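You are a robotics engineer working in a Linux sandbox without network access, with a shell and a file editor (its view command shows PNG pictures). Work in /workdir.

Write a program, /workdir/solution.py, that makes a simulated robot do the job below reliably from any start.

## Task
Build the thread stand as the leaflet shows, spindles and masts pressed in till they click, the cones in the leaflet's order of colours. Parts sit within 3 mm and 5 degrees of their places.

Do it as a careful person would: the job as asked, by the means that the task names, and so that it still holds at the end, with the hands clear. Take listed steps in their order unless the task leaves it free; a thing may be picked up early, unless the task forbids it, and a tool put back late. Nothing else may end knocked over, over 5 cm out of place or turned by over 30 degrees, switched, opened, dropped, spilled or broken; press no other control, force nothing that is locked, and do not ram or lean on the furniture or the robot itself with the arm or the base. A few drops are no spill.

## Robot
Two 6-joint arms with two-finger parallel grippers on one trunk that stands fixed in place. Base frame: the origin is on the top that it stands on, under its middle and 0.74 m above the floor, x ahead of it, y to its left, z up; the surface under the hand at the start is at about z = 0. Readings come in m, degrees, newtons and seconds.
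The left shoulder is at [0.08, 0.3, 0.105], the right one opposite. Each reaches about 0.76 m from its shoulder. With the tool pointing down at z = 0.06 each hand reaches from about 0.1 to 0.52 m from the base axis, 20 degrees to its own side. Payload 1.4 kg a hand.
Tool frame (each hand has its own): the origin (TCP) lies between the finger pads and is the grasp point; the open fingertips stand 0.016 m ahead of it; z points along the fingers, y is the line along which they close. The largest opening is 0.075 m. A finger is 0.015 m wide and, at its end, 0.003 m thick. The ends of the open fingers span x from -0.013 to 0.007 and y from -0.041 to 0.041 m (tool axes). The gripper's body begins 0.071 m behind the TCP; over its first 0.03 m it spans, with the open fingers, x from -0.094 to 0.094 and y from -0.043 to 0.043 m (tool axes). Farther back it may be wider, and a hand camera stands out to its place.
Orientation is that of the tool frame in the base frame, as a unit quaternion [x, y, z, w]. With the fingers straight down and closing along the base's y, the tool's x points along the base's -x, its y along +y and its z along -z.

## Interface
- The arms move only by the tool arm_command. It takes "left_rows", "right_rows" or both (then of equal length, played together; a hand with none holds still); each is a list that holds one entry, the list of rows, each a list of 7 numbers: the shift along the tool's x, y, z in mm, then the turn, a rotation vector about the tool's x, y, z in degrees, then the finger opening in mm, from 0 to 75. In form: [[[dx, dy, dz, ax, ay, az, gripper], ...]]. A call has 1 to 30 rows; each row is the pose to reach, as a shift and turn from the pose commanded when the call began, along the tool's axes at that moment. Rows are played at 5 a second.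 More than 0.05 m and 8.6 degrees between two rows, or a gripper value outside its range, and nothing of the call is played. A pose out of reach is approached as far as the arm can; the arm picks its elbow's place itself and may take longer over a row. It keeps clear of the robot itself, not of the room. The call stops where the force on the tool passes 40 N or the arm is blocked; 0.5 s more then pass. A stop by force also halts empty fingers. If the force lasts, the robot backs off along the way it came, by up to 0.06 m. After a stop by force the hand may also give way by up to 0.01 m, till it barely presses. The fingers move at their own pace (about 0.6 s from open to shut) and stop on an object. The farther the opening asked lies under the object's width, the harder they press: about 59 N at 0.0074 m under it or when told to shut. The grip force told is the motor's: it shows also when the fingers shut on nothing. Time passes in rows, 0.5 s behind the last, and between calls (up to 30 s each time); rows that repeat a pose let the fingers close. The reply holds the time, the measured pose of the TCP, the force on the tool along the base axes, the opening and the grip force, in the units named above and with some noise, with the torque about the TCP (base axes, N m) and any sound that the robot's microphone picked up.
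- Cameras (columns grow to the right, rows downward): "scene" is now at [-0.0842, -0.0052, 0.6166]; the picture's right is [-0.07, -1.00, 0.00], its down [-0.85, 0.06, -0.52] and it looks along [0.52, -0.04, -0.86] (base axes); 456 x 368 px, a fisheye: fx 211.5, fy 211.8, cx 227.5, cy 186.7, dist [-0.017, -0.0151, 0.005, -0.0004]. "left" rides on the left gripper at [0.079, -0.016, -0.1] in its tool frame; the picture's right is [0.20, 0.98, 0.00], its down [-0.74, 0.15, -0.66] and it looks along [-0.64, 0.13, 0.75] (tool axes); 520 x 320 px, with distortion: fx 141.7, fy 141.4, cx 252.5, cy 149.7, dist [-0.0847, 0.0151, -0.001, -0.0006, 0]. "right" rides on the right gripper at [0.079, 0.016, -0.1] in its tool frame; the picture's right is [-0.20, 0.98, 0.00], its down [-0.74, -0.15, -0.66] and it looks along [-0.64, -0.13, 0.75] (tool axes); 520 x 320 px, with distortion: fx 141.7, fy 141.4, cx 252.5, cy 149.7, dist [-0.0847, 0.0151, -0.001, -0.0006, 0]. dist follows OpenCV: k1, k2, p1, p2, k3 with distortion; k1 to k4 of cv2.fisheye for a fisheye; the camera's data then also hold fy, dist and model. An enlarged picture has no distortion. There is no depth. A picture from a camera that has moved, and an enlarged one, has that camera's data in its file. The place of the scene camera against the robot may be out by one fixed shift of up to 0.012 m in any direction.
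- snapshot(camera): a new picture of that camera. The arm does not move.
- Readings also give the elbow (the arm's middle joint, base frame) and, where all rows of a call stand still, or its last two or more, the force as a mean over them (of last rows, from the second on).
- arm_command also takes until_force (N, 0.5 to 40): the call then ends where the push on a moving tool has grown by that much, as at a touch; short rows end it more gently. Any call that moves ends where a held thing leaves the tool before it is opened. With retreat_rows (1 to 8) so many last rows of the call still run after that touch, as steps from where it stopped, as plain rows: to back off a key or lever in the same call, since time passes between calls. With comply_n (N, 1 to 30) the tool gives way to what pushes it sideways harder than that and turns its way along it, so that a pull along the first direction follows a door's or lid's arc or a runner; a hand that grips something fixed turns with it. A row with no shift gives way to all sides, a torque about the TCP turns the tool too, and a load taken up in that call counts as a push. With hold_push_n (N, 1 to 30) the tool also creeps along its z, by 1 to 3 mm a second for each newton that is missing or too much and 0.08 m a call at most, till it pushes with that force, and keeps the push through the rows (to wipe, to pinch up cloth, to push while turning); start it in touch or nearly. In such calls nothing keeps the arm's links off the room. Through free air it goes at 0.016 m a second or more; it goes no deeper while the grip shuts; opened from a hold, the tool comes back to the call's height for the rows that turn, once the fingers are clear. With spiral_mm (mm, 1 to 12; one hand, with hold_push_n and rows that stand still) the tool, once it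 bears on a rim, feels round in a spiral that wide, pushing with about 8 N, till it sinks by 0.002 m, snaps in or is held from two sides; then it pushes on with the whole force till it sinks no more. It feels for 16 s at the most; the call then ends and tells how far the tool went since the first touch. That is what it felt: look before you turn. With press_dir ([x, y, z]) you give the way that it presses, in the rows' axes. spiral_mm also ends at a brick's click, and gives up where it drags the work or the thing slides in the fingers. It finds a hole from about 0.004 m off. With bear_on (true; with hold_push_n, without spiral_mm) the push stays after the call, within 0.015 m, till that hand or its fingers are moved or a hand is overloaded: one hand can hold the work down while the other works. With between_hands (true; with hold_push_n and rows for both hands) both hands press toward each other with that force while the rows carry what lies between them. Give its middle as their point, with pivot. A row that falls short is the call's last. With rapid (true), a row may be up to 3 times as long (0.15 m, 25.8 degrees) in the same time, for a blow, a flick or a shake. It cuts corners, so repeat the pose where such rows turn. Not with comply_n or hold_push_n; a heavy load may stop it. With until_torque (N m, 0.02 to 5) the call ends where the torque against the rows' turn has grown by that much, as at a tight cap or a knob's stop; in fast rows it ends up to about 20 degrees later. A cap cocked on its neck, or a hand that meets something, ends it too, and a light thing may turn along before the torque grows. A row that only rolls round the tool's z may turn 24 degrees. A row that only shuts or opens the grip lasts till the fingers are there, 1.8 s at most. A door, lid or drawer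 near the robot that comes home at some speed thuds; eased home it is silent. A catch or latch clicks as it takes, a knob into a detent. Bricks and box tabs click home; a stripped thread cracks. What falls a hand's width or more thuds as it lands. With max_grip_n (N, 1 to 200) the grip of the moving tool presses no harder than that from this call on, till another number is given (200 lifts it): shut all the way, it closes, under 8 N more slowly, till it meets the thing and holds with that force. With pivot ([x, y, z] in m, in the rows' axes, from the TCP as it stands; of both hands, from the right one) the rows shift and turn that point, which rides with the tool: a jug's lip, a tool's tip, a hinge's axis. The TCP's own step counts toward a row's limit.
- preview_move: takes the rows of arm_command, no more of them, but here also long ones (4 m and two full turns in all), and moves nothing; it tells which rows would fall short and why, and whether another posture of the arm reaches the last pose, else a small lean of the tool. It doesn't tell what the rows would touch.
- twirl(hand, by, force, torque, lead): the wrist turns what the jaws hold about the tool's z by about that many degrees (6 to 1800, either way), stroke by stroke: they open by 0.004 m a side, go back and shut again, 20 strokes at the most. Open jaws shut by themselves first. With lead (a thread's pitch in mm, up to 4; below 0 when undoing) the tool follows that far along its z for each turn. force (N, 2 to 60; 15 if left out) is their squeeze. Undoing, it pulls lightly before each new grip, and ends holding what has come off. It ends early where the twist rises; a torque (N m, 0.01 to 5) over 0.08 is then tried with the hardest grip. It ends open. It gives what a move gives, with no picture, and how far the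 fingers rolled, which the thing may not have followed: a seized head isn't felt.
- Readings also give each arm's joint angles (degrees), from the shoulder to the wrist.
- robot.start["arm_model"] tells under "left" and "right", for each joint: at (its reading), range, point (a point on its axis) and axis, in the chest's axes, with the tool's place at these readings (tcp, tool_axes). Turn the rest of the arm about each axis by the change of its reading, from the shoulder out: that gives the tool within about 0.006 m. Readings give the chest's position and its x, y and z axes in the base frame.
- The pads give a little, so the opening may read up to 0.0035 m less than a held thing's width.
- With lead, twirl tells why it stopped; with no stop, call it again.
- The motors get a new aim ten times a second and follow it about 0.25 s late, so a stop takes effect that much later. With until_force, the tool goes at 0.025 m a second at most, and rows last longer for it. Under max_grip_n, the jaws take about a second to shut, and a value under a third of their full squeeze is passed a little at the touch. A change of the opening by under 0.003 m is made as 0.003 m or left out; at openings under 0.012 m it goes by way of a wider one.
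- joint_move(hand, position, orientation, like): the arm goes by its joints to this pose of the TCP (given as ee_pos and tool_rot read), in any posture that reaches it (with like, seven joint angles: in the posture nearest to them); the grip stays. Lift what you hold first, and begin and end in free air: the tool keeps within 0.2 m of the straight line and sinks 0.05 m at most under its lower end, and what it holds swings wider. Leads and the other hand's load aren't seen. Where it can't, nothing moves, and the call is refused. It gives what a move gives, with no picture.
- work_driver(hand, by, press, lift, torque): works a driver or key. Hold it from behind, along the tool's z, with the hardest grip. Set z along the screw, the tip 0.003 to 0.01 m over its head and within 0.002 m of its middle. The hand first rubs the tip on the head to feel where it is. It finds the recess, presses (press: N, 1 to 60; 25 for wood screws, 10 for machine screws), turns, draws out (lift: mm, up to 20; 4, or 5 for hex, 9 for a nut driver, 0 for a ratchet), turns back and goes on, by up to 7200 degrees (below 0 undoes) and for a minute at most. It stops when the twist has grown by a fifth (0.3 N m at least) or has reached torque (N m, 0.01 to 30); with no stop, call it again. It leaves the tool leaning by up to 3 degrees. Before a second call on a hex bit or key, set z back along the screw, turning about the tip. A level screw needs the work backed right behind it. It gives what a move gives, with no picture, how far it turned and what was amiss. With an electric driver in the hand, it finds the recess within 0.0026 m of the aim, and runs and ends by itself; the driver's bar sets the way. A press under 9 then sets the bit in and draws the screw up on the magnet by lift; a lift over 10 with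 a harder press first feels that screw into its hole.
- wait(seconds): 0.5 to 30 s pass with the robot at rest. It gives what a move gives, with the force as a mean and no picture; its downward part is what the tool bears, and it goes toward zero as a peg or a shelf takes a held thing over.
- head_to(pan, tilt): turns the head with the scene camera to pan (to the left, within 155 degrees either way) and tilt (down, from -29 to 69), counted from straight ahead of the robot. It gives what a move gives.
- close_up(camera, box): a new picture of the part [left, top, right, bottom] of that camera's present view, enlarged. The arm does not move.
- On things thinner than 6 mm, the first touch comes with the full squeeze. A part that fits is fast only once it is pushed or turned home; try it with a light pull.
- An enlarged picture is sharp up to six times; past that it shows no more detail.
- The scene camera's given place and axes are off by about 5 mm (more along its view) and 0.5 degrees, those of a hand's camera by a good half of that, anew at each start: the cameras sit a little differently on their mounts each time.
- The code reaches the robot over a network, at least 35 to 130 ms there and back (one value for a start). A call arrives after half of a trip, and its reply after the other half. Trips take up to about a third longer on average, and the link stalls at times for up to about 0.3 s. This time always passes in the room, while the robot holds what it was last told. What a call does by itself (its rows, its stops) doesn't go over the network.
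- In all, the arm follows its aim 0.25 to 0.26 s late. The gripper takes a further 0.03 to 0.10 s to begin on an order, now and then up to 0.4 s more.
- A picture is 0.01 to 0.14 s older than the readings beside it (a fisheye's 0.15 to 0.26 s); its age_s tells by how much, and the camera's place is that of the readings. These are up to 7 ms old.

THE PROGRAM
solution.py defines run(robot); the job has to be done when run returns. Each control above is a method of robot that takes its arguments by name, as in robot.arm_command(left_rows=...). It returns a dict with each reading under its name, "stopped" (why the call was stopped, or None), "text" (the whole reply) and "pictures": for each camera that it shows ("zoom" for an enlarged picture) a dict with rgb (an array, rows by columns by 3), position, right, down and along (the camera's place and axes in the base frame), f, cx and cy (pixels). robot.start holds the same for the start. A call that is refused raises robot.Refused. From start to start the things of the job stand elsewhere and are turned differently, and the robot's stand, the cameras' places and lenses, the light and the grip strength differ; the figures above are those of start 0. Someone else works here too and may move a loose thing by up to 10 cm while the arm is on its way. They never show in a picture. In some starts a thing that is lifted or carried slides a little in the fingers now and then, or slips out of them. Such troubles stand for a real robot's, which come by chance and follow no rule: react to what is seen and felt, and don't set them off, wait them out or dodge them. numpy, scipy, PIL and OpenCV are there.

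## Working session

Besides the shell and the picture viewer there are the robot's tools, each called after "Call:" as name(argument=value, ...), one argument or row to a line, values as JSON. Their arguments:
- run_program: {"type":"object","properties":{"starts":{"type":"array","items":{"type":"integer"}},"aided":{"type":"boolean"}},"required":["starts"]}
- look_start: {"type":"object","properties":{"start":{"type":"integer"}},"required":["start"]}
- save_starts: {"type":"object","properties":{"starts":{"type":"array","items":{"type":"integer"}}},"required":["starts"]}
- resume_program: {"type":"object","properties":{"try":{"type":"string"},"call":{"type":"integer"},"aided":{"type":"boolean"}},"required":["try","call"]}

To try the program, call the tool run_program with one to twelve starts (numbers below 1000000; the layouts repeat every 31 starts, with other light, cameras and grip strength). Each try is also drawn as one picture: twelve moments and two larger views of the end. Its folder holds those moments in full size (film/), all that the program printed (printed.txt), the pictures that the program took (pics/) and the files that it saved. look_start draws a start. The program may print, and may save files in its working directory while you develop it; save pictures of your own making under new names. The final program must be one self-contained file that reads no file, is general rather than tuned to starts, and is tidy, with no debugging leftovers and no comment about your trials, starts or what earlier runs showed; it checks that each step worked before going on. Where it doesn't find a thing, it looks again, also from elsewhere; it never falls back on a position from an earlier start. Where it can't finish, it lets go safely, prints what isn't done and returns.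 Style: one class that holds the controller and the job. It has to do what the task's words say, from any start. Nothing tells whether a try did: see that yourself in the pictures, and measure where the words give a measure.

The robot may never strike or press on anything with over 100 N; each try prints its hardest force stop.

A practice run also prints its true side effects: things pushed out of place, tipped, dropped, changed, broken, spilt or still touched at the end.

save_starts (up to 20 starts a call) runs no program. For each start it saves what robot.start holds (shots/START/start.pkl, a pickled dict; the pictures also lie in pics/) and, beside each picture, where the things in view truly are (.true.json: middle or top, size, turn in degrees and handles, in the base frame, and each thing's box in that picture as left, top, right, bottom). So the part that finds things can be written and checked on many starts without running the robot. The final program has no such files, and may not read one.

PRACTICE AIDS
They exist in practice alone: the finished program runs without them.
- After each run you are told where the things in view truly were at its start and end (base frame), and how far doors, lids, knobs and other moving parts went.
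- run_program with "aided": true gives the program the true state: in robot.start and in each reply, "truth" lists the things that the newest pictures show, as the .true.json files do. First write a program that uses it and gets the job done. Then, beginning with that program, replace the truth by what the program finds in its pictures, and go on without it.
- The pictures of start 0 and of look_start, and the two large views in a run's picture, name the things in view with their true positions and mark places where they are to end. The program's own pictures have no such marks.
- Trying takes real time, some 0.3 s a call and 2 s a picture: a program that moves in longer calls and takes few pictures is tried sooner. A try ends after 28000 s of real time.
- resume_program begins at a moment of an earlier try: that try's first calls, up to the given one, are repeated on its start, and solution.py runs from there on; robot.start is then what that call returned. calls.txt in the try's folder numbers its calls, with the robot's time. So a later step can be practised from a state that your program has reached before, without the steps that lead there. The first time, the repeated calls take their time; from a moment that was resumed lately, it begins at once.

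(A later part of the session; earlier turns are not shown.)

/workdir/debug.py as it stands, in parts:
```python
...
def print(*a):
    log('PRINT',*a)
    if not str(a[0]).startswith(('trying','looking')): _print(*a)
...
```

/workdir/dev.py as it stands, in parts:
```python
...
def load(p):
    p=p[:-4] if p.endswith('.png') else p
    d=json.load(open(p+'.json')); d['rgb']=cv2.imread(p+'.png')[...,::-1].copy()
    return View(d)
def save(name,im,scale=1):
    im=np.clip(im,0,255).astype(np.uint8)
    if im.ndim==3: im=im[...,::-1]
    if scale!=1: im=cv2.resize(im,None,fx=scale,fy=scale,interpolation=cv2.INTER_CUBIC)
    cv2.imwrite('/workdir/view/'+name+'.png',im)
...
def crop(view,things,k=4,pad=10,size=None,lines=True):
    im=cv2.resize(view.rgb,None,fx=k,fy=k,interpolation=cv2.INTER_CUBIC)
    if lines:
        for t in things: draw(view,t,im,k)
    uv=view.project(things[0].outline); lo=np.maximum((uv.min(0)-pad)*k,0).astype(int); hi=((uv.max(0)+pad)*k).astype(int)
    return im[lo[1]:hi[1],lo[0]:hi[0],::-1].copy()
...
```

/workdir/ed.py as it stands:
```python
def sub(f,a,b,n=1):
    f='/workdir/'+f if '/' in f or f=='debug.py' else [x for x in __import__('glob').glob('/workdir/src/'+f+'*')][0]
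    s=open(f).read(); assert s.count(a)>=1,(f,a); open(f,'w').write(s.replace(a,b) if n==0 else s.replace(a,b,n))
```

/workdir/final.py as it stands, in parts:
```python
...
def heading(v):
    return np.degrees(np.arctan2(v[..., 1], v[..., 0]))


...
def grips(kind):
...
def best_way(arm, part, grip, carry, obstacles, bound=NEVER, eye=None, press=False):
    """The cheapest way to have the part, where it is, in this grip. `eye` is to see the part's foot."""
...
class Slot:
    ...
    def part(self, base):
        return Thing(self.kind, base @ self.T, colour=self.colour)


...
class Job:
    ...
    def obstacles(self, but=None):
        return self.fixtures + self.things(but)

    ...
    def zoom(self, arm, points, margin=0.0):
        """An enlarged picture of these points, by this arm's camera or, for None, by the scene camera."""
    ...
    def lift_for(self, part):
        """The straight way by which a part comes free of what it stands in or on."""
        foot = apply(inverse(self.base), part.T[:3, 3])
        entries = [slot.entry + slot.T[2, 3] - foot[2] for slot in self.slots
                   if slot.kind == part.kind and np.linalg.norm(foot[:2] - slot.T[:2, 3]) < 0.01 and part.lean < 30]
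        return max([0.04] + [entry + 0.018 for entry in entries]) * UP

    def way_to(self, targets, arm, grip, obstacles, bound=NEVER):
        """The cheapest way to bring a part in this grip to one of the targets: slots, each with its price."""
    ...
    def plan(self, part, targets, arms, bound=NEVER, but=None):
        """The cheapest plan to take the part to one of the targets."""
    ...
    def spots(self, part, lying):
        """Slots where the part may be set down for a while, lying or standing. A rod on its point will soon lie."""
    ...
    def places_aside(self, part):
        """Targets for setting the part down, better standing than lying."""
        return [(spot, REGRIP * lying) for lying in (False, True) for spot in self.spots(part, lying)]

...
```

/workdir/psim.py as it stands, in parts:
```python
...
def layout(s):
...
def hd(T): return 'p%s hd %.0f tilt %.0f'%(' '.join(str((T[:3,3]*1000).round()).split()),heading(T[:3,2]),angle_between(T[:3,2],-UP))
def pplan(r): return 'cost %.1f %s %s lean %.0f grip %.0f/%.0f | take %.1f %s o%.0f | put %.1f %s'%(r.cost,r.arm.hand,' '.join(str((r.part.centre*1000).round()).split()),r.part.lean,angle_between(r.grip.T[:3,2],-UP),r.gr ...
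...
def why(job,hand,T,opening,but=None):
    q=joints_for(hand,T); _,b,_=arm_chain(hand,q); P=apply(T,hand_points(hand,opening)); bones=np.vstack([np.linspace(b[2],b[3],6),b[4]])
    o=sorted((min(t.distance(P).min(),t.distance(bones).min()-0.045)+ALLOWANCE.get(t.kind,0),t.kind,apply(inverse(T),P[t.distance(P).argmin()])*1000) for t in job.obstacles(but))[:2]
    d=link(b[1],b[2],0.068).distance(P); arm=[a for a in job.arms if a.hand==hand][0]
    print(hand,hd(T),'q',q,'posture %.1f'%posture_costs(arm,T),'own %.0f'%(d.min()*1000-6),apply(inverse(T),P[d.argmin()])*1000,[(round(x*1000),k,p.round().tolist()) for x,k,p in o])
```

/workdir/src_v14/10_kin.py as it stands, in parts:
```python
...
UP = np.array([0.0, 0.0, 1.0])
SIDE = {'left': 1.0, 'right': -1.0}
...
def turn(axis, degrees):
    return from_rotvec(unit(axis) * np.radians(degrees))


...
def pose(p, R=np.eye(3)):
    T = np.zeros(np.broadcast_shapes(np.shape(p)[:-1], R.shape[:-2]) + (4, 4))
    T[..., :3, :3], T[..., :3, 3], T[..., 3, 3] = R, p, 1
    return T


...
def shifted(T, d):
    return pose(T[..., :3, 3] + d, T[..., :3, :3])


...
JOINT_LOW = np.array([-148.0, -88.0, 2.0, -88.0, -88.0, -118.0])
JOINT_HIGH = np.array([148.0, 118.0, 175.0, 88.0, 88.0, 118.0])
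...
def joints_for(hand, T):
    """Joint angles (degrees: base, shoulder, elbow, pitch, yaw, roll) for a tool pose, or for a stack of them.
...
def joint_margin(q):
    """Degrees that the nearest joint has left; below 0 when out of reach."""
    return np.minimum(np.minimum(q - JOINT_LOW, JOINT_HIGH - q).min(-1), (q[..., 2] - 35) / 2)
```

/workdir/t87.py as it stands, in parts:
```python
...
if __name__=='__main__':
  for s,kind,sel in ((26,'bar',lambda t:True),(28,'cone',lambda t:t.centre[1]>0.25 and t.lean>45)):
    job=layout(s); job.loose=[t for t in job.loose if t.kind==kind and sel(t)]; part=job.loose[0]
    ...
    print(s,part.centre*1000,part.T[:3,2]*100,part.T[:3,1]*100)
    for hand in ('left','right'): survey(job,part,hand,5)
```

```bash
cd /workdir; cat > t88.py <<'E'
from psim import *
job=layout(26); job.loose=[t for t in job.loose if t.kind=='bar']; part=job.loose[0]
for x in job.slots[:-1]: x.done=True
print(part.T*1000, job.base*1000)
obs=job.obstacles(part); lift=job.lift_for(part)
rows=[]
for g in grips('bar'):
    for arm in job.arms:
        w=best_way(arm,part,g,lift,obs,200)
        if w: rows.append((w.cost,g,arm,w))
rows.sort(key=lambda r:r[0])
for c,g,arm,w in rows[:14]:
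    p=job.way_to([(job.slots[-1],0)],arm,g,obs,200)
    print('take %.1f grip %.1f'%(c,g.cost),(g.T[:3,3]*1000).round(),'w',g.width,'put',p and round(p.cost,1),end=' '); why(job,arm.hand,w.T,round(w.opening*1000),part)
for lying in (False,True):
    for spot in job.spots(part,lying):
        then=job.plan(spot.part(job.base),[(job.slots[-1],0)],job.arms,200,part)
        first=job.plan(part,[(spot,0)],job.arms,200)
        print(lying,spot.part(job.base).centre*1000,heading(spot.part(job.base).T[:3,1]),then and then.cost, first and pplan(first))
E
python3 t88.py; cat src/40_shapes.py | sed -n 1,150p
```

```text
[[-996.   87.    0.  176.]
 [ -87. -996.    0.  245.]
 [   0.    0. 1000.    6.]
 [   0.    0.    0. 1000.]] [[1000.    0.    0.  348.]
 [   0. 1000.    0.  222.]
 [   0.    0. 1000.   30.]
 [   0.    0.    0. 1000.]]
take 4.4 grip 3.8 [ -0. -90.  16.] w 0.022 put 60.0 right p[184. 156. 22.] hd 95 tilt 15 q [ 75.  44.  67.  55.   5. -20.] posture 0.1 own 150 [ 103.   32. -122.] [(7, 'ground', [5.0, -26.0, 16.0]), (8, 'rest', [5.0, -28.0, 7.0])]
take 5.2 grip 4.0 [ -0. -90.  15.] w 0.022 put 60.0 right p[184. 155. 21.] hd 95 tilt 20 q [ 74.  39.  76.  47.   7. -20.] posture 0.1 own 170 [ -12.   32. -190.] [(7, 'ground', [5.0, -26.0, 16.0]), (8, 'rest', [5.0, -28.0, 7.0])]
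take 5.9 grip 3.6 [ 0. 88. 16.] w 0.022 put 60.0 left p[184. 157. 22.] hd 95 tilt 5 q [-57.  -0. 130.  54.   2.  28.] posture 0.2 own 6 [103. -32. -88.] [(3, 'rest', [-30.0, 23.0, -2.0]), (7, 'ground', [-10.0, 23.0, 16.0])]
take 6.0 grip 4.2 [ -0. -91.  15.] w 0.022 put 60.0 right p[184. 154. 21.] hd 95 tilt 25 q [ 73.  34.  84.  38.   9. -20.] posture 0.1 own 183 [ -12.   32. -190.] [(6, 'ground', [5.0, -26.0, 16.0]), (7, 'rest', [5.0, -28.0, 7.0])]
take 6.5 grip 3.5 [ -0. -63.  15.] w 0.022 put 60.0 right p[181. 182. 21.] hd 95 tilt 30 q [ 74.  36.  83.  33.  10. -18.] posture 0.1 own 187 [ -12.   32. -190.] [(6, 'ground', [5.0, -26.0, 16.0]), (10, 'rest', [5.0, -28.0, 7.0])]
take 6.5 grip 4.5 [ -0. -92.  15.] w 0.022 put 60.0 right p[184. 153. 21.] hd 95 tilt 30 q [ 73.  31.  92.  30.  11. -20.] posture 0.1 own 192 [ -12.   32. -190.] [(6, 'ground', [5.0, -26.0, 16.0]), (7, 'rest', [5.0, -28.0, 7.0])]
take 6.8 grip 3.9 [ -0. -64.  14.] w 0.022 put 60.0 right p[182. 182. 20.] hd 95 tilt 35 q [ 73.  33.  90.  24.  12. -18.] posture 0.1 own 198 [ -12.   32. -190.] [(6, 'ground', [5.0, -26.0, 16.0]), (10, 'rest', [5.0, -28.0, 7.0])]
take 6.9 grip 4.9 [ -0. -93.  14.] w 0.022 put 60.0 right p[184. 153. 20.] hd 95 tilt 35 q [ 72.  27.  99.  21.  13. -19.] posture 0.1 own 198 [ -12.   32. -190.] [(6, 'ground', [5.0, -26.0, 16.0]), (7, 'rest', [5.0, -28.0, 7.0])]
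take 7.0 grip 4.3 [ -0. -64.  14.] w 0.022 put 60.0 right p[182. 181. 20.] hd 95 tilt 40 q [ 73.  30.  98.  15.  14. -18.] posture 0.1 own 204 [ -12.   32. -190.] [(6, 'ground', [5.0, -26.0, 16.0]), (10, 'rest', [5.0, -29.0, 2.0])]
take 7.0 grip 5.3 [ -0. -93.  14.] w 0.022 put 60.0 right p[184. 152. 20.] hd 95 tilt 40 q [ 71.  24. 105.  13.  15. -19.] posture 0.2 own 200 [ -12.   32. -190.] [(6, 'ground', [5.0, -26.0, 16.0]), (7, 'rack', [103.0, 2.0, -111.0])]
take 7.8 grip 3.5 [ 0. 87. 16.] w 0.022 put 60.0 left p[184. 158. 22.] hd 0 tilt 0 q [-56.  -5. 134.  51.   0.  29.] posture 0.2 own 2 [103. -32. -88.] [(6, 'rest', [-25.0, 23.0, 3.0]), (8, 'ground', [-10.0, 23.0, 16.0])]
take 8.6 grip 3.3 [ 0. 87. 11.] w 0.022 put 60.0 left p[184. 158. 17.] hd 0 tilt 0 q [-56.  -5. 135.  50.   0.  29.] posture 0.2 own 2 [103. -32. -88.] [(1, 'rest', [-30.0, 23.0, -2.0]), (7, 'ground', [-10.0, 23.0, 16.0])]
take 9.0 grip 3.7 [ -0. -89.  16.] w 0.022 put 60.0 right p[184. 157. 22.] hd 95 tilt 10 q [ 75.  50.  56.  65.   3. -19.] posture 0.1 own 122 [ 103.   32. -122.] [(7, 'ground', [5.0, -26.0, 16.0]), (8, 'rest', [5.0, -27.0, 11.0])]
take 9.6 grip 3.7 [ 0. 89. 16.] w 0.022 put 60.0 left p[184. 157. 22.] hd 95 tilt 10 q [-59.   4. 127.  58.   4.  26.] posture 0.1 own 10 [103. -32. -88.] [(1, 'rest', [-30.0, 23.0, -2.0]), (6, 'ground', [-10.0, 23.0, 16.0])]
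False [226. 222.  24.] 90.0 60.80125152746988 cost 10.2 right [176. 245. 12.] lean 0 grip 30/15 | take 6.5 p[181. 182. 21.] hd 95 tilt 30 o46 | put 0.1 p[226. 159. 33.] hd 90 tilt 30
True [468. 542.  12.] -90.00000000018004 64.13791716982323 cost 15.2 left [176. 245. 12.] lean 0 grip 0/16 | take 7.8 p[184. 158. 22.] hd 0 tilt 0 o46 | put 3.9 p[468. 455. 22.] hd 0 tilt 0
True [468. 542.  17.] -90.00000000018004 74.30293458497343 cost 195.9 right [176. 245. 12.] lean 0 grip 0/11 | take 64.0 p[179. 216. 17.] hd 0 tilt 0 o46 | put 130.7 p[463. 571. 17.] hd -0 tilt 90
True [448. 302.  12.] -90.00000000018004 63.4763425582689 cost 14.0 left [176. 245. 12.] lean 0 grip 0/16 | take 7.8 p[184. 158. 22.] hd 0 tilt 0 o46 | put 2.6 p[448. 389. 22.] hd 0 tilt 0
True [448. 302.  17.] -90.00000000018004 11.874893893115772 None


# ---------------------------------------------------------------- solids

def corner_distance(a, b):
    """The signed distance from a solid, given those from two of its faces that meet squarely."""
    return np.sqrt(np.maximum(a, 0) ** 2 + np.maximum(b, 0) ** 2) + np.minimum(np.maximum(a, b), 0)


class Round:
    """A cone's frustum round the z axis."""

    def __init__(self, z0, r0, z1, r1):
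        self.z0, self.r0, self.z1, self.r1 = z0, r0, z1, r1
        self.corners = np.vstack([self.ring(z0, r0, 40), self.ring(z1, r1, 40)])

    @staticmethod
    def ring(z, r, n):
        a = np.arange(n) * 2 * np.pi / n
        return np.c_[r * np.cos(a), r * np.sin(a), np.full(n, z)]

    def distance(self, p):
        x, y, z = p[..., 0], p[..., 1], p[..., 2]
        side = np.sqrt(x * x + y * y) - np.interp(z, (self.z0, self.z1), (self.r0, self.r1))
        return corner_distance(side, np.maximum(self.z0 - z, z - self.z1))

    def surface(self, step):
        t = np.linspace(0, 1, int((self.z1 - self.z0) / step) + 2)
        return np.vstack([self.ring(z, r, int(6.3 * r / step) + 3)
                          for z, r in zip(self.z0 + t * (self.z1 - self.z0), self.r0 + t * (self.r1 - self.r0))])


class Block:
    """A box, given by its spans along x, y and z. With `end` its section changes along z to those spans."""

    def __init__(self, x, y, z, end=None):
        self.low, self.high = np.array([x, y, z], float).T
        self.corners = np.array([[a, b, c] for c, (xs, ys) in zip(z, ((x, y), end or (x, y))) for a in xs for b in ys])

    def distance(self, p):
        x, y, z = (np.maximum(self.low[k] - p[..., k], p[..., k] - self.high[k]) for k in range(3))
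        return corner_distance(corner_distance(x, y), z)

    def surface(self, step):
        points = self.corners.reshape(2, 2, 2, 3)
        for axis in range(3):
            a, b = np.take(points, [0], axis), np.take(points, [1], axis)
            count = int(np.linalg.norm(b - a, axis=-1).max() / step) + 2
            points = np.concatenate([a + t * (b - a) for t in np.linspace(0, 1, count)], axis)
        outer = np.ones(points.shape[:3], bool)
        outer[1:-1, 1:-1, 1:-1] = False
        return points[outer]


def lathe(*profile):
    """Frusta through a profile of (height, radius) in mm."""
    return [Round(*np.array([*a, *b]) / 1000) for a, b in zip(profile, profile[1:]) if b[0] > a[0]]


class Thing:
    """Convex solids at a pose. A part's frame has its origin in the middle of its foot, and z up."""

    def __init__(self, kind, T, solids=None, colour=None):
        self.kind, self.T = kind, T
        self.match, self.seen, self.drift = 0.0, 0.0, np.zeros(3)
        self.view, self.votes = None, 0.0      # of a lying rod: where it was found, and how sure its point is
        self.solids = SHAPES[kind] if solids is None else solids
        self.colour = colour or COLOUR_OF.get(kind)
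        self.corners = np.vstack([s.corners for s in self.solids])
        self.middle = (self.corners.min(0) + self.corners.max(0)) / 2
        self.centre = apply(T, self.middle)
        self.radius = np.linalg.norm(self.corners - self.middle, axis=1).max()
        self.half_width, _, self.height = self.corners.max(0)
        self.outline = apply(T, self.corners)
        self.box = np.array([self.outline.min(0), self.outline.max(0)])

    def at(self, T):
        moved = Thing(self.kind, T, self.solids, self.colour)
        moved.view, moved.votes = self.view, self.votes
        return moved

    @property
    def lean(self):
        return angle_between(self.T[:3, 2], UP)

    @property
    def askew(self):
        """Whether it neither stands nor lies, and so may fall."""
        return 12 < self.lean < 45

    def distance(self, P):
        p = (P - self.T[:3, 3]) @ self.T[:3, :3]
        return np.min([s.distance(p) for s in self.solids], axis=0)

    def surface(self, step):
        return np.vstack([s.surface(step) for s in self.solids])

    def points(self, step=0.02):
        """Points all over it, in the room."""
        return apply(self.T, self.surface(step))

    def turned(self, axis, degrees):
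        """The thing turned about its middle, round an axis of its own."""
        return self.at(self.T @ pose(self.middle, turn(axis, degrees)) @ pose(-self.middle))


SHAPES = {
    'spindle': lathe((0, 2.1), (1.5, 3), (96, 3), (101, 1.2)),
    'mast': lathe((0, 2), (3, 4), (16, 4), (16, 5.5), (150, 5.5), (150, 2.7), (164, 2.7), (168, 1)),
    'holder': lathe((0, 20.6), (4, 20.6), (4, 14), (50, 8.3)),
    'cone': lathe((0, 16.5), (8, 16), (8, 22), (86, 15.7), (86, 6.5), (95, 5.7)),
    'bar': [Block((-0.011, 0.011), (-0.168, 0.168), (0, 0.012))],
    'base': [Block((-0.066, BASE_BACK), (-BASE_HALF, BASE_HALF), (MAT_Z - BASE_Z, 0))],
    'rack': [Block((-0.149, 0.149), (-0.03, 0.03), (0, 0.03))],
}
COLOUR_OF = {'spindle': 'steel', 'mast': 'steel', 'holder': 'black', 'bar': 'navy', 'rack': 'wood'}


def hand_solids(hand, width):
    """The gripper in its tool frame: two fingers of three pieces each, then the body and the camera."""
    solids = []
    for s in (1, -1):
        def section(back, thickness):
            return (-back, 0.005), tuple(sorted([s * width / 2, s * (width / 2 + thickness)]))
        solids += [Block(*section(0.049, 0.010), (-0.02, 0.016), section(0.010, 0.003)),
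                   Block(*section(0.090, 0.028), (-0.05, -0.02), section(0.049, 0.010)),
                   Block(*section(0.090, 0.028), (-0.071, -0.05))]
    lens = -0.017 * SIDE[hand]
    return solids + [Block((-0.094, 0.008), (-0.048, 0.048), (-0.092, -0.071)),
                     Block((-0.076, -0.012), (-0.032, 0.032), (-0.19, -0.092)),
                     Block((-0.015, 0.075), (-0.007 + min(lens, 0), 0.007 + max(lens, 0)), (-0.125, -0.102)),
                     Block((0.069, 0.103), (lens - 0.015, lens + 0.015), (-0.122, -0.088))]


def link(a, b, radius):
    """A rod from point a to point b."""
    length = np.linalg.norm(b - a)
    return Thing('robot', pose(a, swing(UP, b - a)), [Round(-radius / 2, radius, length + radius / 2, radius)])


def arm_links(hand, q):
    points = arm_chain(hand, q)[1]
    foot = Thing('robot', pose(points[0] * [1, 1, 0]), [Block((-0.045, 0.045), (-0.11, 0.11), (0, 0.018)),
                                                        Round(0, 0.065, 0.13, 0.065)])
    elbow = points[2] + 0.03 * unit(points[2] - points[1])
    return [foot, link(points[1], elbow, 0.068), link(points[2], points[3], 0.06), link(points[3], points[4], 0.045)]


HEAD_POST = [Thing('robot', np.eye(4), [Round(0, 0.058, 0.05, 0.05)]),
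             link(np.zeros(3), np.array([-0.09, 0, 0.4]), 0.028)]
```

View /workdir/shots/26/pics/000_scene.png

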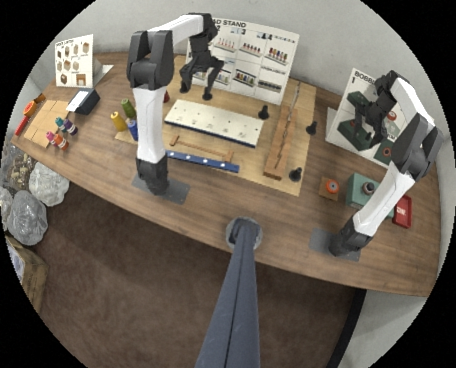

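```bash
cd /workdir; sed -n 1,70p src/10_kin.py | grep -n "JOINT\|UPPER\|SIDE" ; cat > t89.py <<'E'
from psim import *
job=layout(26); job.loose=[]
for x in job.slots[:-1]: x.done=True
slot=job.slots[-1]; part=slot.part(job.base); obs=job.obstacles()
rows=[]
for g in grips('bar'):
  if g.width<0.02: continue
  for spin in (0,180):
    T=part.T@pose(np.zeros(3),turn(UP,spin))@g.T
    for hand in SIDE:
        qs=[joints_for(hand,S) for S in (T,shifted(T,0.036*UP),shifted(T,-0.075*T[:3,2]),shifted(T,0.07*UP))]
        m=[float(joint_margin(q)) for q in qs]
        rows.append((min(m[0],m[1],max(m[2:])),hand,m,qs,T))
for hand in SIDE:
  for r in sorted((r for r in rows if r[1]==hand),key=lambda r:-r[0])[:8]:
    print(hand,np.round(r[2]),hd(r[4]),r[3][0],r[3][1],r[3][2])
print(JOINT_LOW,JOINT_HIGH)
E
python3 t89.py
```

```text
23:SIDE = {'left': 1.0, 'right': -1.0}
left [16.  8. -3. -0.] p[348. 137. 174.] hd -90 tilt 30 [ -8.   3. 101.  72. -30. -99.] [ -8.   3.  92.  80. -30. -99.] [ -1.   5.  83.  91. -30. -91.]
left [16.  7. -4. -1.] p[348. 138. 174.] hd -90 tilt 35 [-20.   4.  91.  72. -33.  66.] [-20.   6.  80.  81. -33.  66.] [-12.   7.  72.  92. -34.  76.]
left [15.  7. -5. -2.] p[348. 140. 179.] hd -90 tilt 30 [ -8.   3. 100.  73. -30. -99.] [ -8.   3.  91.  81. -30. -99.] [ -0.   6.  82.  93. -30. -90.]
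left [14.  6. -5. -3.] p[348. 137. 175.] hd -90 tilt 25 [ -10.    3.   98.   74.  -25. -101.] [ -10.    4.   89.   82.  -25. -101.] [ -4.   6.  79.  93. -25. -95.]
left [15.  6. -6. -3.] p[348. 141. 178.] hd -90 tilt 35 [-19.   4.  90.  73. -33.  67.] [-19.   6.  79.  82. -33.  67.] [-11.   8.  71.  94. -34.  76.]
left [13.  5. -7. -4.] p[348. 166. 174.] hd -90 tilt 30 [ -2.   3. 100.  75. -30. -93.] [ -2.   4.  91.  83. -30. -93.] [  5.   6.  82.  95. -30. -84.]
left [13.  4. -6. -4.] p[348. 139. 179.] hd -90 tilt 25 [ -10.    3.   97.   75.  -25. -101.] [ -10.    4.   87.   84.  -25. -101.] [ -4.   6.  78.  94. -25. -94.]
left [14.  5. -6. -4.] p[348. 137. 174.] hd -90 tilt 30 [-22.   6.  88.  74. -28.  65.] [-22.   8.  77.  83. -28.  65.] [-16.   9.  68.  94. -29.  72.]
right [  7.  -4.   3. -11.] p[348. 132. 174.] hd 90 tilt 40 [ 51.  37.  50.  60.  24. -32.] [ 51.  45.  26.  76.  24. -32.] [ 47.  33.  41.  74.  26. -35.]
right [  7.  -5.   2. -11.] p[348. 129. 178.] hd 90 tilt 40 [ 51.  36.  49.  61.  24. -32.] [ 51.  45.  25.  77.  24. -32.] [ 47.  33.  40.  75.  26. -36.]
right [-11. -11. -11. -11.] p[348. 221. 175.] hd 90 tilt 15 [ 61.  61.  14.  92.   7. -28.] [ 61.  58.  14.  95.   7. -28.] [ 60.  54.  14.  99.   7. -29.]
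right [-11. -11. -11. -11.] p[348. 220. 175.] hd 90 tilt 20 [ 60.  60.  14.  89.  10. -28.] [ 60.  57.  14.  92.  10. -28.] [ 59.  54.  14.  95.  10. -29.]
right [-11. -11. -11. -11.] p[348. 219. 180.] hd 90 tilt 15 [ 61.  60.  14.  93.   7. -28.] [ 61.  57.  14.  96.   7. -28.] [ 60.  54.  14.  99.   7. -29.]
right [-11. -11. -11. -11.] p[348. 219. 179.] hd 90 tilt 20 [ 60.  60.  14.  89.  10. -28.] [ 60.  57.  14.  92.  10. -28.] [ 59.  53.  14.  96.  10. -30.]
right [-11. -11. -11. -11.] p[348. 220. 175.] hd 90 tilt 25 [ 60.  59.  14.  85.  12. -28.] [ 60.  57.  14.  88.  12. -28.] [ 58.  53.  14.  92.  13. -30.]
right [-11. -11. -11. -11.] p[348. 218. 179.] hd 90 tilt 25 [ 59.  59.  14.  85.  12. -28.] [ 59.  56.  14.  88.  12. -28.] [ 58.  52.  14.  92.  13. -30.]
[-148.  -88.    2.  -88.  -88. -118.] [148. 118. 175.  88.  88. 118.]
```

```bash
cd /workdir; sed -i "s/for s,kind,sel in ((26,'bar',lambda t:True),(28,'cone',lambda t:t.centre\[1\]>0.25 and t.lean>45)):/for s,kind,sel in ((28,'cone',lambda t:t.centre[1]>0.25 and t.lean>45),):/; s/survey(job,part,hand,5)/survey(job,part,hand,10)/" t87.py; python3 t87.py; grep -A8 "machine cone" shots/28/pics/000_scene.true.json | head -5; python3 - <<'E'
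import json
d=json.load(open('/workdir/shots/28/pics/000_scene.true.json')); d=d if isinstance(d,list) else d.get('things',d)
for t in d:
    if 'cone' in t['name'] and 'holder' not in t['name']: print(t)
E
```

```text
28 [156. 293.  19.] [-65.  75.  -9.] [-75. -66.   0.]
left 1315 reachable
  m 13 4 room -2 k4 grip [ 7.  0. 19.] left p[176. 273. 28.] hd 155 tilt 39 q [-24.  19. 125.  75.   0.  33.] posture 0.2 own -2 [103. -32. -88.] [(5, 'ground', [-44.0, 38.0, -16.0]), (6, 'robot', [5.0, -32.0, 16.0])]
  m 17 7 room -3 k4 grip [ 7.  0. 20.] left p[175. 275. 28.] hd 166 tilt 31 q [-20.  11. 129.  71.  -3.  36.] posture 0.3 own -3 [103. -32. -88.] [(6, 'robot', [5.0, -32.0, 16.0]), (7, 'ground', [-10.0, 32.0, 16.0])]
  m 17 7 room -6 k4 grip [ 7.  0. 34.] left p[166. 285. 27.] hd 166 tilt 31 q [-19.   8. 132.  71.  -2.  37.] posture 0.3 own -5 [ 92. -32. -88.] [(-6, 'robot', [5.0, -30.0, 16.0]), (7, 'ground', [-10.0, 30.0, 16.0])]
  m 20 10 room -6 k4 grip [ 7.  0. 21.] left p[174. 276. 28.] hd -178 tilt 25 q [-16.   2. 133.  68.  -7.  39.] posture 0.3 own -6 [ 92. -32. -88.] [(3, 'robot', [92.0, -32.0, -88.0]), (8, 'ground', [-10.0, 32.0, 16.0])]
  m 14 5 room -6 k4 grip [ 7.  0. 33.] left p[167. 284. 26.] hd 155 tilt 39 q [-23.  17. 129.  74.   1.  34.] posture 0.2 own -4 [103. -32. -88.] [(-6, 'robot', [5.0, -31.0, 16.0]), (5, 'ground', [-70.0, 40.0, -35.0])]
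  m 16 6 room -7 k6 grip [ 7.  0. 23.] left p[175. 278. 27.] hd -149 tilt 35 q [ -2.   7. 131.  72. -18.  56.] posture 0.8 own 12 [  5. -57. -50.] [(3, 'ground', [-10.0, 32.0, 16.0]), (8, 'robot', [5.0, -32.0, 16.0])]
  m 17 7 room -7 k6 grip [ 7.  0. 24.] left p[174. 278. 27.] hd -132 tilt 35 q [  5.   2. 135.  71. -23.  61.] posture 1.0 own 4 [  5. -57. -50.] [(3, 'ground', [5.0, 32.0, 16.0]), (9, 'robot', [5.0, -32.0, 16.0])]
  m 20 10 room -7 k4 grip [ 7.  0. 35.] left p[165. 286. 27.] hd -178 tilt 25 q [-13.  -0. 136.  68.  -6.  41.] posture 0.4 own -7 [ 80. -32. -88.] [(-5, 'robot', [5.0, -30.0, 16.0]), (8, 'ground', [-10.0, 31.0, 16.0])]
  m 16 5 room -8 k6 grip [ 7.  0. 37.] left p[166. 288. 26.] hd -149 tilt 35 q [  0.   5. 133.  72. -17.  59.] posture 0.8 own 1 [  5. -55. -50.] [(-4, 'robot', [5.0, -30.0, 16.0]), (3, 'ground', [-10.0, 31.0, 16.0])]
  m 17 6 room -8 k6 grip [ 7.  0. 38.] left p[165. 289. 26.] hd -132 tilt 35 q [  8.   1. 136.  71. -22.  64.] posture 1.0 own -7 [  5. -55. -50.] [(-3, 'robot', [5.0, -30.0, 16.0]), (3, 'ground', [5.0, 31.0, 16.0])]
right 160 reachable
  m -1 -1 room 7 k1 grip [ 7.  0. 19.] right p[174. 271. 28.] hd 120 tilt 36 q [ 68.  52.  67.  38.  28. 119.] posture 60.0 own 182 [ -50.  -32. -190.] [(7, 'robot', [5.0, -32.0, 16.0]), (12, 'ground', [-90.0, -57.0, -50.0])]
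  m 1 1 room -0 k3 grip [ 7.  0. 19.] right p[173. 271. 28.] hd 107 tilt 39 q [ 69.  45.  81.  21.  23. 117.] posture 60.0 own 197 [ -12.  -32. -190.] [(0, 'robot', [92.0, 2.0, -88.0]), (5, 'ground', [-80.0, -45.0, -43.0])]
  m -3 -9 room 7 k0 grip [ 7.  0. 20.] right p[173. 273. 28.] hd 131 tilt 25 q [ 69.  63.  38.  66.  22. 121.] posture 60.0 own 155 [ -76.  -32. -190.] [(7, 'robot', [5.0, -32.0, 16.0]), (18, 'ground', [-10.0, 32.0, 16.0])]
  m -3 -3 room 6 k0 grip [ 7.  0. 19.] right p[174. 272. 28.] hd 131 tilt 35 q [ 67.  57.  55.  51.  31. 121.] posture 60.0 own 169 [ -76.  -32. -190.] [(6, 'robot', [5.0, -32.0, 16.0]), (16, 'ground', [-34.0, 29.0, -6.0])]
  m -2 -2 room 2 k1 grip [ 1.  0. 24.] right p[171. 275. 22.] hd 120 tilt 36 q [ 68.  53.  66.  37.  28. 120.] posture 60.0 own 183 [ -50.  -32. -190.] [(3, 'robot', [5.0, -32.0, 16.0]), (6, 'ground', [-90.0, -57.0, -50.0])]
  m 21 19 room -11 k3 grip [-3.  0. 15.] right p[176. 268. 25.] hd 114 tilt 48 q [ 74.  44.  78.  18.  29. -57.] posture 1.0 own 195 [ -76.   32. -190.] [(-11, 'robot', [-90.0, 29.0, -50.0]), (6, 'ground', [103.0, 32.0, -88.0])]
  m 29 27 room -11 k5 grip [-3.  0. 15.] right p[176. 268. 24.] hd 104 tilt 54 q [ 76.  38.  94.  -2.  22. -63.] posture 1.0 own 211 [ -76.   32. -190.] [(-8, 'robot', [-90.0, 29.0, -50.0]), (2, 'ground', [5.0, 32.0, 16.0])]
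  m 13 9 room -11 k1 grip [-3.  0. 15.] right p[177. 269. 25.] hd 124 tilt 46 q [ 72.  51.  60.  36.  34. -53.] posture 1.0 own 184 [ -25.   32. -190.] [(-11, 'robot', [-90.0, 57.0, -50.0]), (12, 'ground', [103.0, 32.0, -88.0])]
  m 5 -2 room -11 k0 grip [-3.  0. 15.] right p[177. 269. 25.] hd 131 tilt 45 q [ 71.  60.  44.  50.  38. -51.] posture 2.3 own 171 [ -12.   32. -190.] [(-11, 'robot', [-90.0, 57.0, -50.0]), (16, 'ground', [103.0, 2.0, -88.0])]
  m -3 -7 room 1 k0 grip [ 1.  0. 24.] right p[171. 275. 22.] hd 131 tilt 25 q [ 70.  64.  39.  65.  22. 121.] posture 60.0 own 156 [ -76.  -32. -190.] [(1, 'robot', [103.0, 2.0, -88.0]), (11, 'ground', [-10.0, 32.0, 16.0])]
{"time_s": 0.0, "things": [{"name": "stand base", "centre": [0.358, -0.1, 0.018], "size": [0.34, 0.113, 0.024], "yaw": -90.0, "tilt": 0, "foot_top_z": [0.006, 0.03], "box": [221, 172, 318, 211]}, {"name": "cone holder", "centre": [0.479, 0.065, 0.031], "size": [0.042, 0.042, 0.05], "yaw": -180.0, "tilt": 0, "foot_top_z": [0.006, 0.056], "box": [222, 152, 233, 166]}, {"name": "machine cone", "centre": [0.156, 0.293, 0.019], "size": [0.046, 0.044, 0.095], "yaw": 41.0, "tilt": 95, "foot_top_z": [-0.007, 0.044], "box": [138, 217, 161, 239]}, {"name": "cone holder", "centre": [0.48, -0.027, 0.031], "size": [0.042, 0.042, 0.05], "yaw": 0.0, "tilt": 0, "foot_top_z": [0.006, 0.056], "box": [246, 155, 257, 169]}, {"name": "machine cone", "centre": [0.282, 0.12, 0.054], "size": [0.046, 0.044, 0.095], "yaw": -179.0, "tilt": 0, "foot_top_z": [0.006, 0.101], "box": [197, 185, 211, 210]}, {"name": "cone holder", "centre": [0.512, 0.175, 0.031], "size": [0.042, 0.042, 0.05], "yaw": -140.0, "tilt": 0, "foot_top_z": [0.006, 0.056], "box": [197, 144, 208, 157]}, {"name": "machine cone", "centre": [0.385, 0.22, 0.054], "size":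 [0.046, 0.044, 0.095], "yaw": -137.0, "tilt": 0, "foot_top_z": [0.006, 0.101], "box": [175, 159, 189, 181]}, {"name": "cone holder", "centre": [0.54, -0.438, 0.031], "size": [0.042, 0.042, 0.05], "yaw": 130.0, "tilt": 0, "foot_top_z": [0.006, 0.056], "box": [339, 155, 350, 169]}, {"name": "machine cone", "centre": [0.419, 0.14, 0.054], "size": [0.046, 0.044, 0.095], "yaw": -135.0, "tilt": 0, "foot_top_z": [0.006, 0.101], "box": [199, 153, 213, 176]}, {"name": "cone holder", "centre": [0.477, -0.136, 0.031], "size": [0.042, 0.042, 0.05], "yaw": 157.0, "tilt": 0, "foot_top_z": [0.006, 0.056], "box": [274, 158, 284, 172]}, {"name": "machine cone", "centre": [0.116, 0.08, 0.019], "size": [0.046, 0.044, 0.095], "yaw": 94.0, "tilt": 95, "foot_top_z": [-0.007, 0.044], "box": [201, 235, 217, 267]}, {"name": "guide bar", "centre": [0.171, -0.142, 0.006], "size": [0.336, 0.022, 0.012], "yaw": 91.0, "tilt": 0, "foot_top_z": [0.0, 0.012], "box": [229, 230, 333, 254]}, {"name": "spindle", "centre": [0.244, -0.35, 0.071], "size": [0.006, 0.006, 0.101], "yaw": 0.0, "tilt": 0, "foot_top_z": [0.02, 0.121]}, {"name": "spindle", "centre": [0.286, -0.35, 0.071], "size": [0.006, 0.006, 0.101], "yaw": 0.0, "tilt": 0, "foot_top_z": [0.02, 0.121], "box": [339, 199, 351, 213]}, {"name": "spindle", "centre": [0.328, -0.35, 0.071], "size": [0.006, 0.006, 0.101], "yaw": 0.0, "tilt": 0, "foot_top_z": [0.02, 0.121]}, {"name": "spindle", "centre": [0.37, -0.35, 0.071], "size": [0.006, 0.006, 0.101], "yaw": 0.0, "tilt": 0, "foot_top_z": [0.02, 0.121]}]}
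{'name': 'machine cone', 'centre': [0.156, 0.293, 0.019], 'size': [0.046, 0.044, 0.095], 'yaw': 41.0, 'tilt': 95, 'foot_top_z': [-0.007, 0.044], 'box': [138, 217, 161, 239]}
{'name': 'machine cone', 'centre': [0.282, 0.12, 0.054], 'size': [0.046, 0.044, 0.095], 'yaw': -179.0, 'tilt': 0, 'foot_top_z': [0.006, 0.101], 'box': [197, 185, 211, 210]}
{'name': 'machine cone', 'centre': [0.385, 0.22, 0.054], 'size': [0.046, 0.044, 0.095], 'yaw': -137.0, 'tilt': 0, 'foot_top_z': [0.006, 0.101], 'box': [175, 159, 189, 181]}
{'name': 'machine cone', 'centre': [0.419, 0.14, 0.054], 'size': [0.046, 0.044, 0.095], 'yaw': -135.0, 'tilt': 0, 'foot_top_z': [0.006, 0.101], 'box': [199, 153, 213, 176]}
{'name': 'machine cone', 'centre': [0.116, 0.08, 0.019], 'size': [0.046, 0.044, 0.095], 'yaw': 94.0, 'tilt': 95, 'foot_top_z': [-0.007, 0.044], 'box': [201, 235, 217, 267]}
```

```bash
cd /workdir; ls runs/035_start28/ runs/035_start28/film; ls runs/035_start28/pics | tail -30; tail -5 runs/035_start28/calls.txt | cut -c1-200
```

```text
runs/035_start28/:
calls.txt
film
film.png
pics
printed.txt
solution.py

runs/035_start28/film:
00_0s.png
01_31s.png
02_59s.png
03_105s.png
04_149s.png
05_195s.png
06_273s.png
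07_350s.png
08_502s.png
09_695s.png
10_785s.png
11_933s.png
695_zoom.json
695_zoom.png
696_zoom.json
696_zoom.png
697_zoom.json
697_zoom.png
698_zoom.json
698_zoom.png
700_zoom.json
700_zoom.png
701_zoom.json
701_zoom.png
702_zoom.json
702_zoom.png
703_zoom.json
703_zoom.png
704_zoom.json
704_zoom.png
705_zoom.json
705_zoom.png
706_zoom.json
706_zoom.png
707_zoom.json
707_zoom.png
708_zoom.json
708_zoom.png
709_zoom.json
709_zoom.png
710_zoom.json
710_zoom.png
655 912.6 s close_up
656 932.0 s close_up
657 932.2 s close_up
658 932.4 s close_up
659 933.1 s close_up
```

```bash
cd /workdir; python3 - <<'E'
from PIL import Image
a=Image.open('runs/035_start28/film/11_933s.png').convert('RGB'); print(a.size)
b=Image.open('runs/035_start28/pics/710_zoom.png').convert('RGB'); print(b.size)
c=Image.open('runs/035_start28/pics/708_zoom.png').convert('RGB')
H=420
ims=[i.resize((int(i.width*H/i.height),H)) for i in (a,b,c)]
m=Image.new('RGB',(sum(i.width for i in ims),H)); x=0
for i in ims: m.paste(i,(x,0)); x+=i.width
m.save('view/m.png')
E
```

```text
(640, 400)
(456, 456)
```

View /workdir/view/m.png

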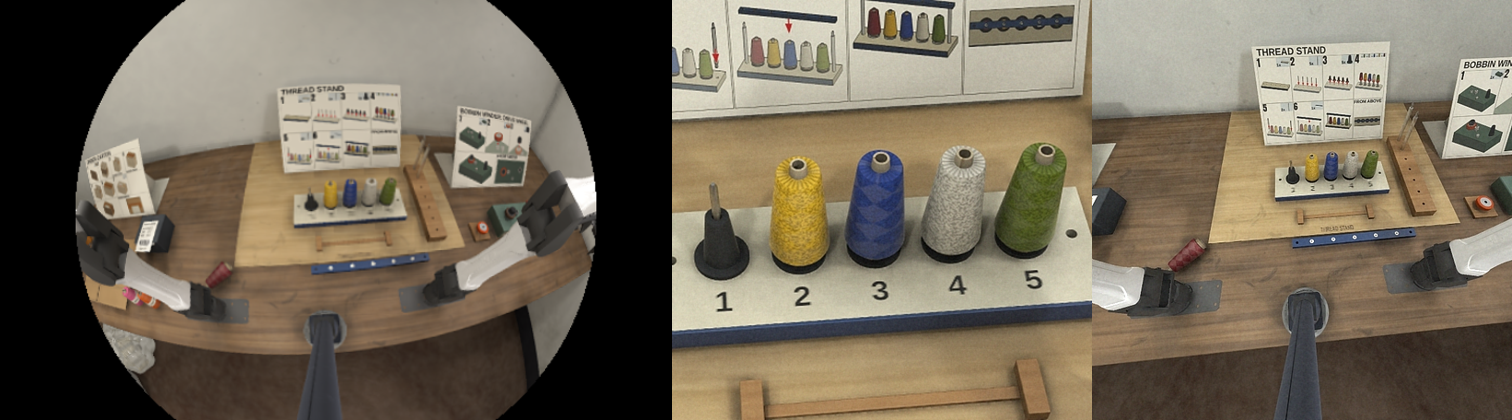

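```bash
cd /workdir; python3 - <<'E'
import json,glob
from PIL import Image
ims=[]
for s in range(31):
    try: d=json.load(open(f'shots/{s}/pics/000_scene.true.json'))
    except Exception: continue
    d=d if isinstance(d,list) else d.get('things',d)
    for t in d:
        if t['name'] in('machine cone','cone holder') and t['tilt']>45:
            print(s,t['name'],t['centre'],t['yaw'],t['tilt'])
E
python3 - <<'E'
from PIL import Image
import glob
f=sorted(glob.glob('/workdir/runs/035_start28/pics/*zoom.png'))
print(len(f), f[:3])
E
```

```text
1 machine cone [0.121, 0.082, 0.019] -100.0 95
3 machine cone [0.118, 0.137, 0.019] -89.0 95
4 machine cone [0.114, 0.092, 0.019] 92.0 95
6 machine cone [0.255, 0.33, 0.019] 2.0 95
6 machine cone [0.113, 0.088, 0.019] 101.0 95
7 machine cone [0.113, 0.152, 0.019] -106.0 95
8 machine cone [0.311, 0.325, 0.019] 170.0 95
9 machine cone [0.21, 0.299, 0.019] -179.0 95
10 machine cone [0.128, 0.161, 0.019] 90.0 95
13 machine cone [0.351, 0.312, 0.019] -163.0 95
14 machine cone [0.084, 0.102, 0.019] 91.0 95
14 machine cone [0.34, 0.313, 0.019] 167.0 95
15 machine cone [0.279, 0.312, 0.019] -12.0 95
16 machine cone [0.342, 0.303, 0.019] 178.0 95
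16 machine cone [0.109, 0.105, 0.019] -104.0 95
17 machine cone [0.113, 0.093, 0.019] 97.0 95
18 machine cone [0.119, 0.161, 0.019] 83.0 95
18 machine cone [0.12, 0.115, 0.019] -78.0 95
19 machine cone [0.158, 0.258, 0.019] -154.0 95
22 machine cone [0.282, 0.331, 0.019] -14.0 95
23 machine cone [0.112, 0.091, 0.019] -86.0 95
24 machine cone [0.111, 0.155, 0.019] 84.0 95
27 machine cone [0.111, -0.099, 0.019] 86.0 95
27 machine cone [0.287, 0.323, 0.019] 172.0 95
28 machine cone [0.156, 0.293, 0.019] 41.0 95
28 machine cone [0.116, 0.08, 0.019] 94.0 95
29 machine cone [0.112, 0.11, 0.019] 95.0 95
29 machine cone [0.372, 0.329, 0.019] 176.0 95
308 ['/workdir/runs/035_start28/pics/004_zoom.png', '/workdir/runs/035_start28/pics/010_zoom.png', '/workdir/runs/035_start28/pics/015_zoom.png']
```

```bash
cd /workdir; python3 - <<'E'
from PIL import Image
import json
ims=[]
for s in (28,19,1,4,6,8,15,16):
    d=json.load(open(f'shots/{s}/pics/000_scene.true.json'))['things']
    im=Image.open(f'shots/{s}/pics/000_scene.png').convert('RGB')
    for t in d:
        if t['name']=='machine cone' and t['tilt']>45 and 'box' in t:
            b=t['box']; cx,cy=(b[0]+b[2])//2,(b[1]+b[3])//2
            ims.append(im.crop((cx-24,cy-24,cx+24,cy+24)).resize((144,144),Image.BICUBIC)); print(s,t['yaw'],end='; ')
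m=Image.new('RGB',(144*len(ims),144))
for k,i in enumerate(ims): m.paste(i,(144*k,0))
m.save('view/m.png')
E
```

```text
28 41.0; 28 94.0; 19 -154.0; 1 -100.0; 4 92.0; 6 2.0; 6 101.0; 8 170.0; 15 -12.0; 16 178.0; 16 -104.0; 
```

View /workdir/view/m.png

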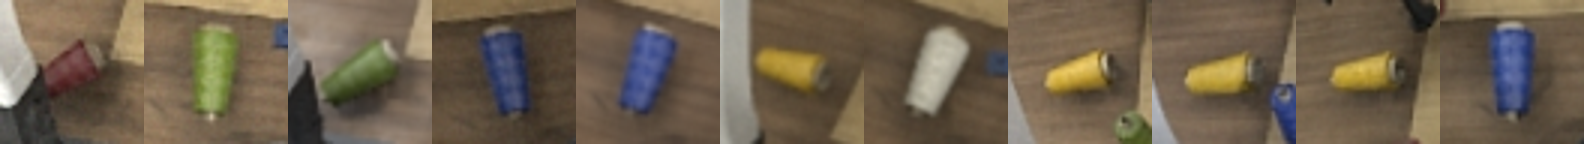

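```bash
cd /workdir; cat ed.py; python3 - <<'E'
from ed import sub
sub('60',"np.array([0, -8, 8])","np.array([0, -8, 8, -16, 16, -25, 25])")
sub('60',"(0.06, 0.07, 0.05, 0.036, 0.022)}","(0.06, 0.07, 0.05, 0.036, 0.022, 0.016)}")
E
cat > t90.py <<'E'
from psim import *
job=layout(28); job.loose=[t for t in job.loose if t.kind=='cone' and t.centre[1]>0.25]; part=job.loose[0]
for x in job.slots:
    if x.kind=='cone': break
    x.done=True
obs=job.obstacles(part); lift=job.lift_for(part)
rows=[]
for g in grips('cone'):
    for arm in job.arms:
        w=best_way(arm,part,g,lift,obs,59)
        if w: rows.append((w.cost,g,arm,w))
rows.sort(key=lambda r:r[0])
for c,g,arm,w in rows[:10]:
    p=job.way_to(job.places_aside(part),arm,g,obs,200)
    print('take %.1f grip %.1f'%(c,g.cost),(g.T[:3,3]*1000).round(),'free',w.free*1000,'o',round(w.opening*1000),'put',p and round(p.cost,1),end=' '); why(job,arm.hand,w.T,round(w.opening*1000),part)
E
python3 t90.py
```

```text
def sub(f,a,b,n=1):
    f='/workdir/'+f if '/' in f or f=='debug.py' else [x for x in __import__('glob').glob('/workdir/src/'+f+'*')][0]
    s=open(f).read(); assert s.count(a)>=1,(f,a); open(f,'w').write(s.replace(a,b) if n==0 else s.replace(a,b,n))
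take 22.4 grip 6.9 [ 7.  0. 17.] free [28. 15. 68.] o 68 put 3.0 left p[178. 272. 28.] hd -152 tilt 25 q [ -8.  -1. 134.  68. -15.  47.] posture 0.5 own -2 [ 80. -32. -88.] [(2, 'robot', [103.0, -32.0, -88.0]), (5, 'ground', [-10.0, 37.0, 16.0])]
take 28.2 grip 6.7 [-3.  0.  9.] free [ 25. -49.  51.] o 68 put 3.1 right p[180. 264. 25.] hd 117 tilt 47 q [ 73.  45.  74.  24.  31. -56.] posture 1.0 own 192 [ -76.   32. -190.] [(-5, 'robot', [-90.0, 34.0, -50.0]), (9, 'ground', [103.0, 32.0, -88.0])]
take 30.4 grip 6.4 [ 7.  0. 23.] free [28. 15. 68.] o 67 put 3.0 left p[174. 277. 28.] hd -152 tilt 25 q [ -7.  -2. 135.  68. -14.  48.] posture 0.6 own -2 [ 80. -32. -88.] [(2, 'robot', [92.0, -32.0, -88.0]), (5, 'ground', [-10.0, 37.0, 16.0])]
take 30.8 grip 7.5 [ 7.  0. 13.] free [ 10. -49.  56.] o 53 put 7.7 right p[176. 266. 28.] hd 102 tilt 42 q [ 69.  43.  87.  14.  21. 115.] posture 4.8 own 203 [ -12.  -32. -190.] [(-1, 'robot', [103.0, 2.0, -88.0]), (4, 'ground', [-90.0, -54.0, -50.0])]
take 35.9 grip 7.0 [ 7.  0. 19.] free [ 10. -49.  56.] o 52 put 6.1 right p[172. 270. 27.] hd 102 tilt 42 q [ 69.  43.  86.  14.  21. 115.] posture 5.3 own 203 [ -12.  -32. -190.] [(-5, 'robot', [92.0, 2.0, -88.0]), (4, 'ground', [-90.0, -54.0, -50.0])]
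take 45.6 grip 6.3 [ 2.  0. 15.] free [ 25. -49.  51.] o 68 put 3.1 right p[178. 269. 20.] hd 117 tilt 47 q [ 73.  46.  73.  24.  30. -55.] posture 1.0 own 192 [ -76.   32. -190.] [(-10, 'robot', [-90.0, 34.0, -50.0]), (4, 'ground', [5.0, 37.0, 16.0])]
take 46.5 grip 6.7 [ 7.  0. 18.] free [20. 25. 68.] o 68 put 3.0 left p[177. 273. 28.] hd -128 tilt 25 q [ -1.  -7. 138.  66. -20.  52.] posture 0.7 own -9 [ 80. -32. -88.] [(-5, 'robot', [92.0, -32.0, -88.0]), (5, 'ground', [5.0, 37.0, 16.0])]
take 48.1 grip 6.2 [ 7.  0. 24.] free [20. 25. 68.] o 67 put 3.0 left p[173. 278. 27.] hd -128 tilt 25 q [  0.  -8. 139.  66. -20.  53.] posture 0.7 own -9 [ 69. -32. -88.] [(-5, 'robot', [80.0, -32.0, -88.0]), (5, 'ground', [5.0, 36.0, 16.0])]
take 48.2 grip 6.2 [-3.  0. 15.] free [ 20. -54.  49.] o 67 put 3.1 right p[176. 268. 24.] hd 110 tilt 50 q [ 74.  41.  84.  12.  26. -58.] posture 1.0 own 200 [ -76.   32. -190.] [(-10, 'robot', [-90.0, 33.0, -50.0]), (4, 'ground', [5.0, 37.0, 16.0])]
take 57.5 grip 7.1 [ 7.  0. 15.] free [28. -2. 70.] o 68 put 3.5 left p[178. 271. 29.] hd 176 tilt 22 q [-19.   1. 133.  67.  -5.  35.] posture 0.3 own -13 [103. -32. -88.] [(-1, 'robot', [92.0, -32.0, -88.0]), (9, 'ground', [-10.0, 37.0, 16.0])]
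```

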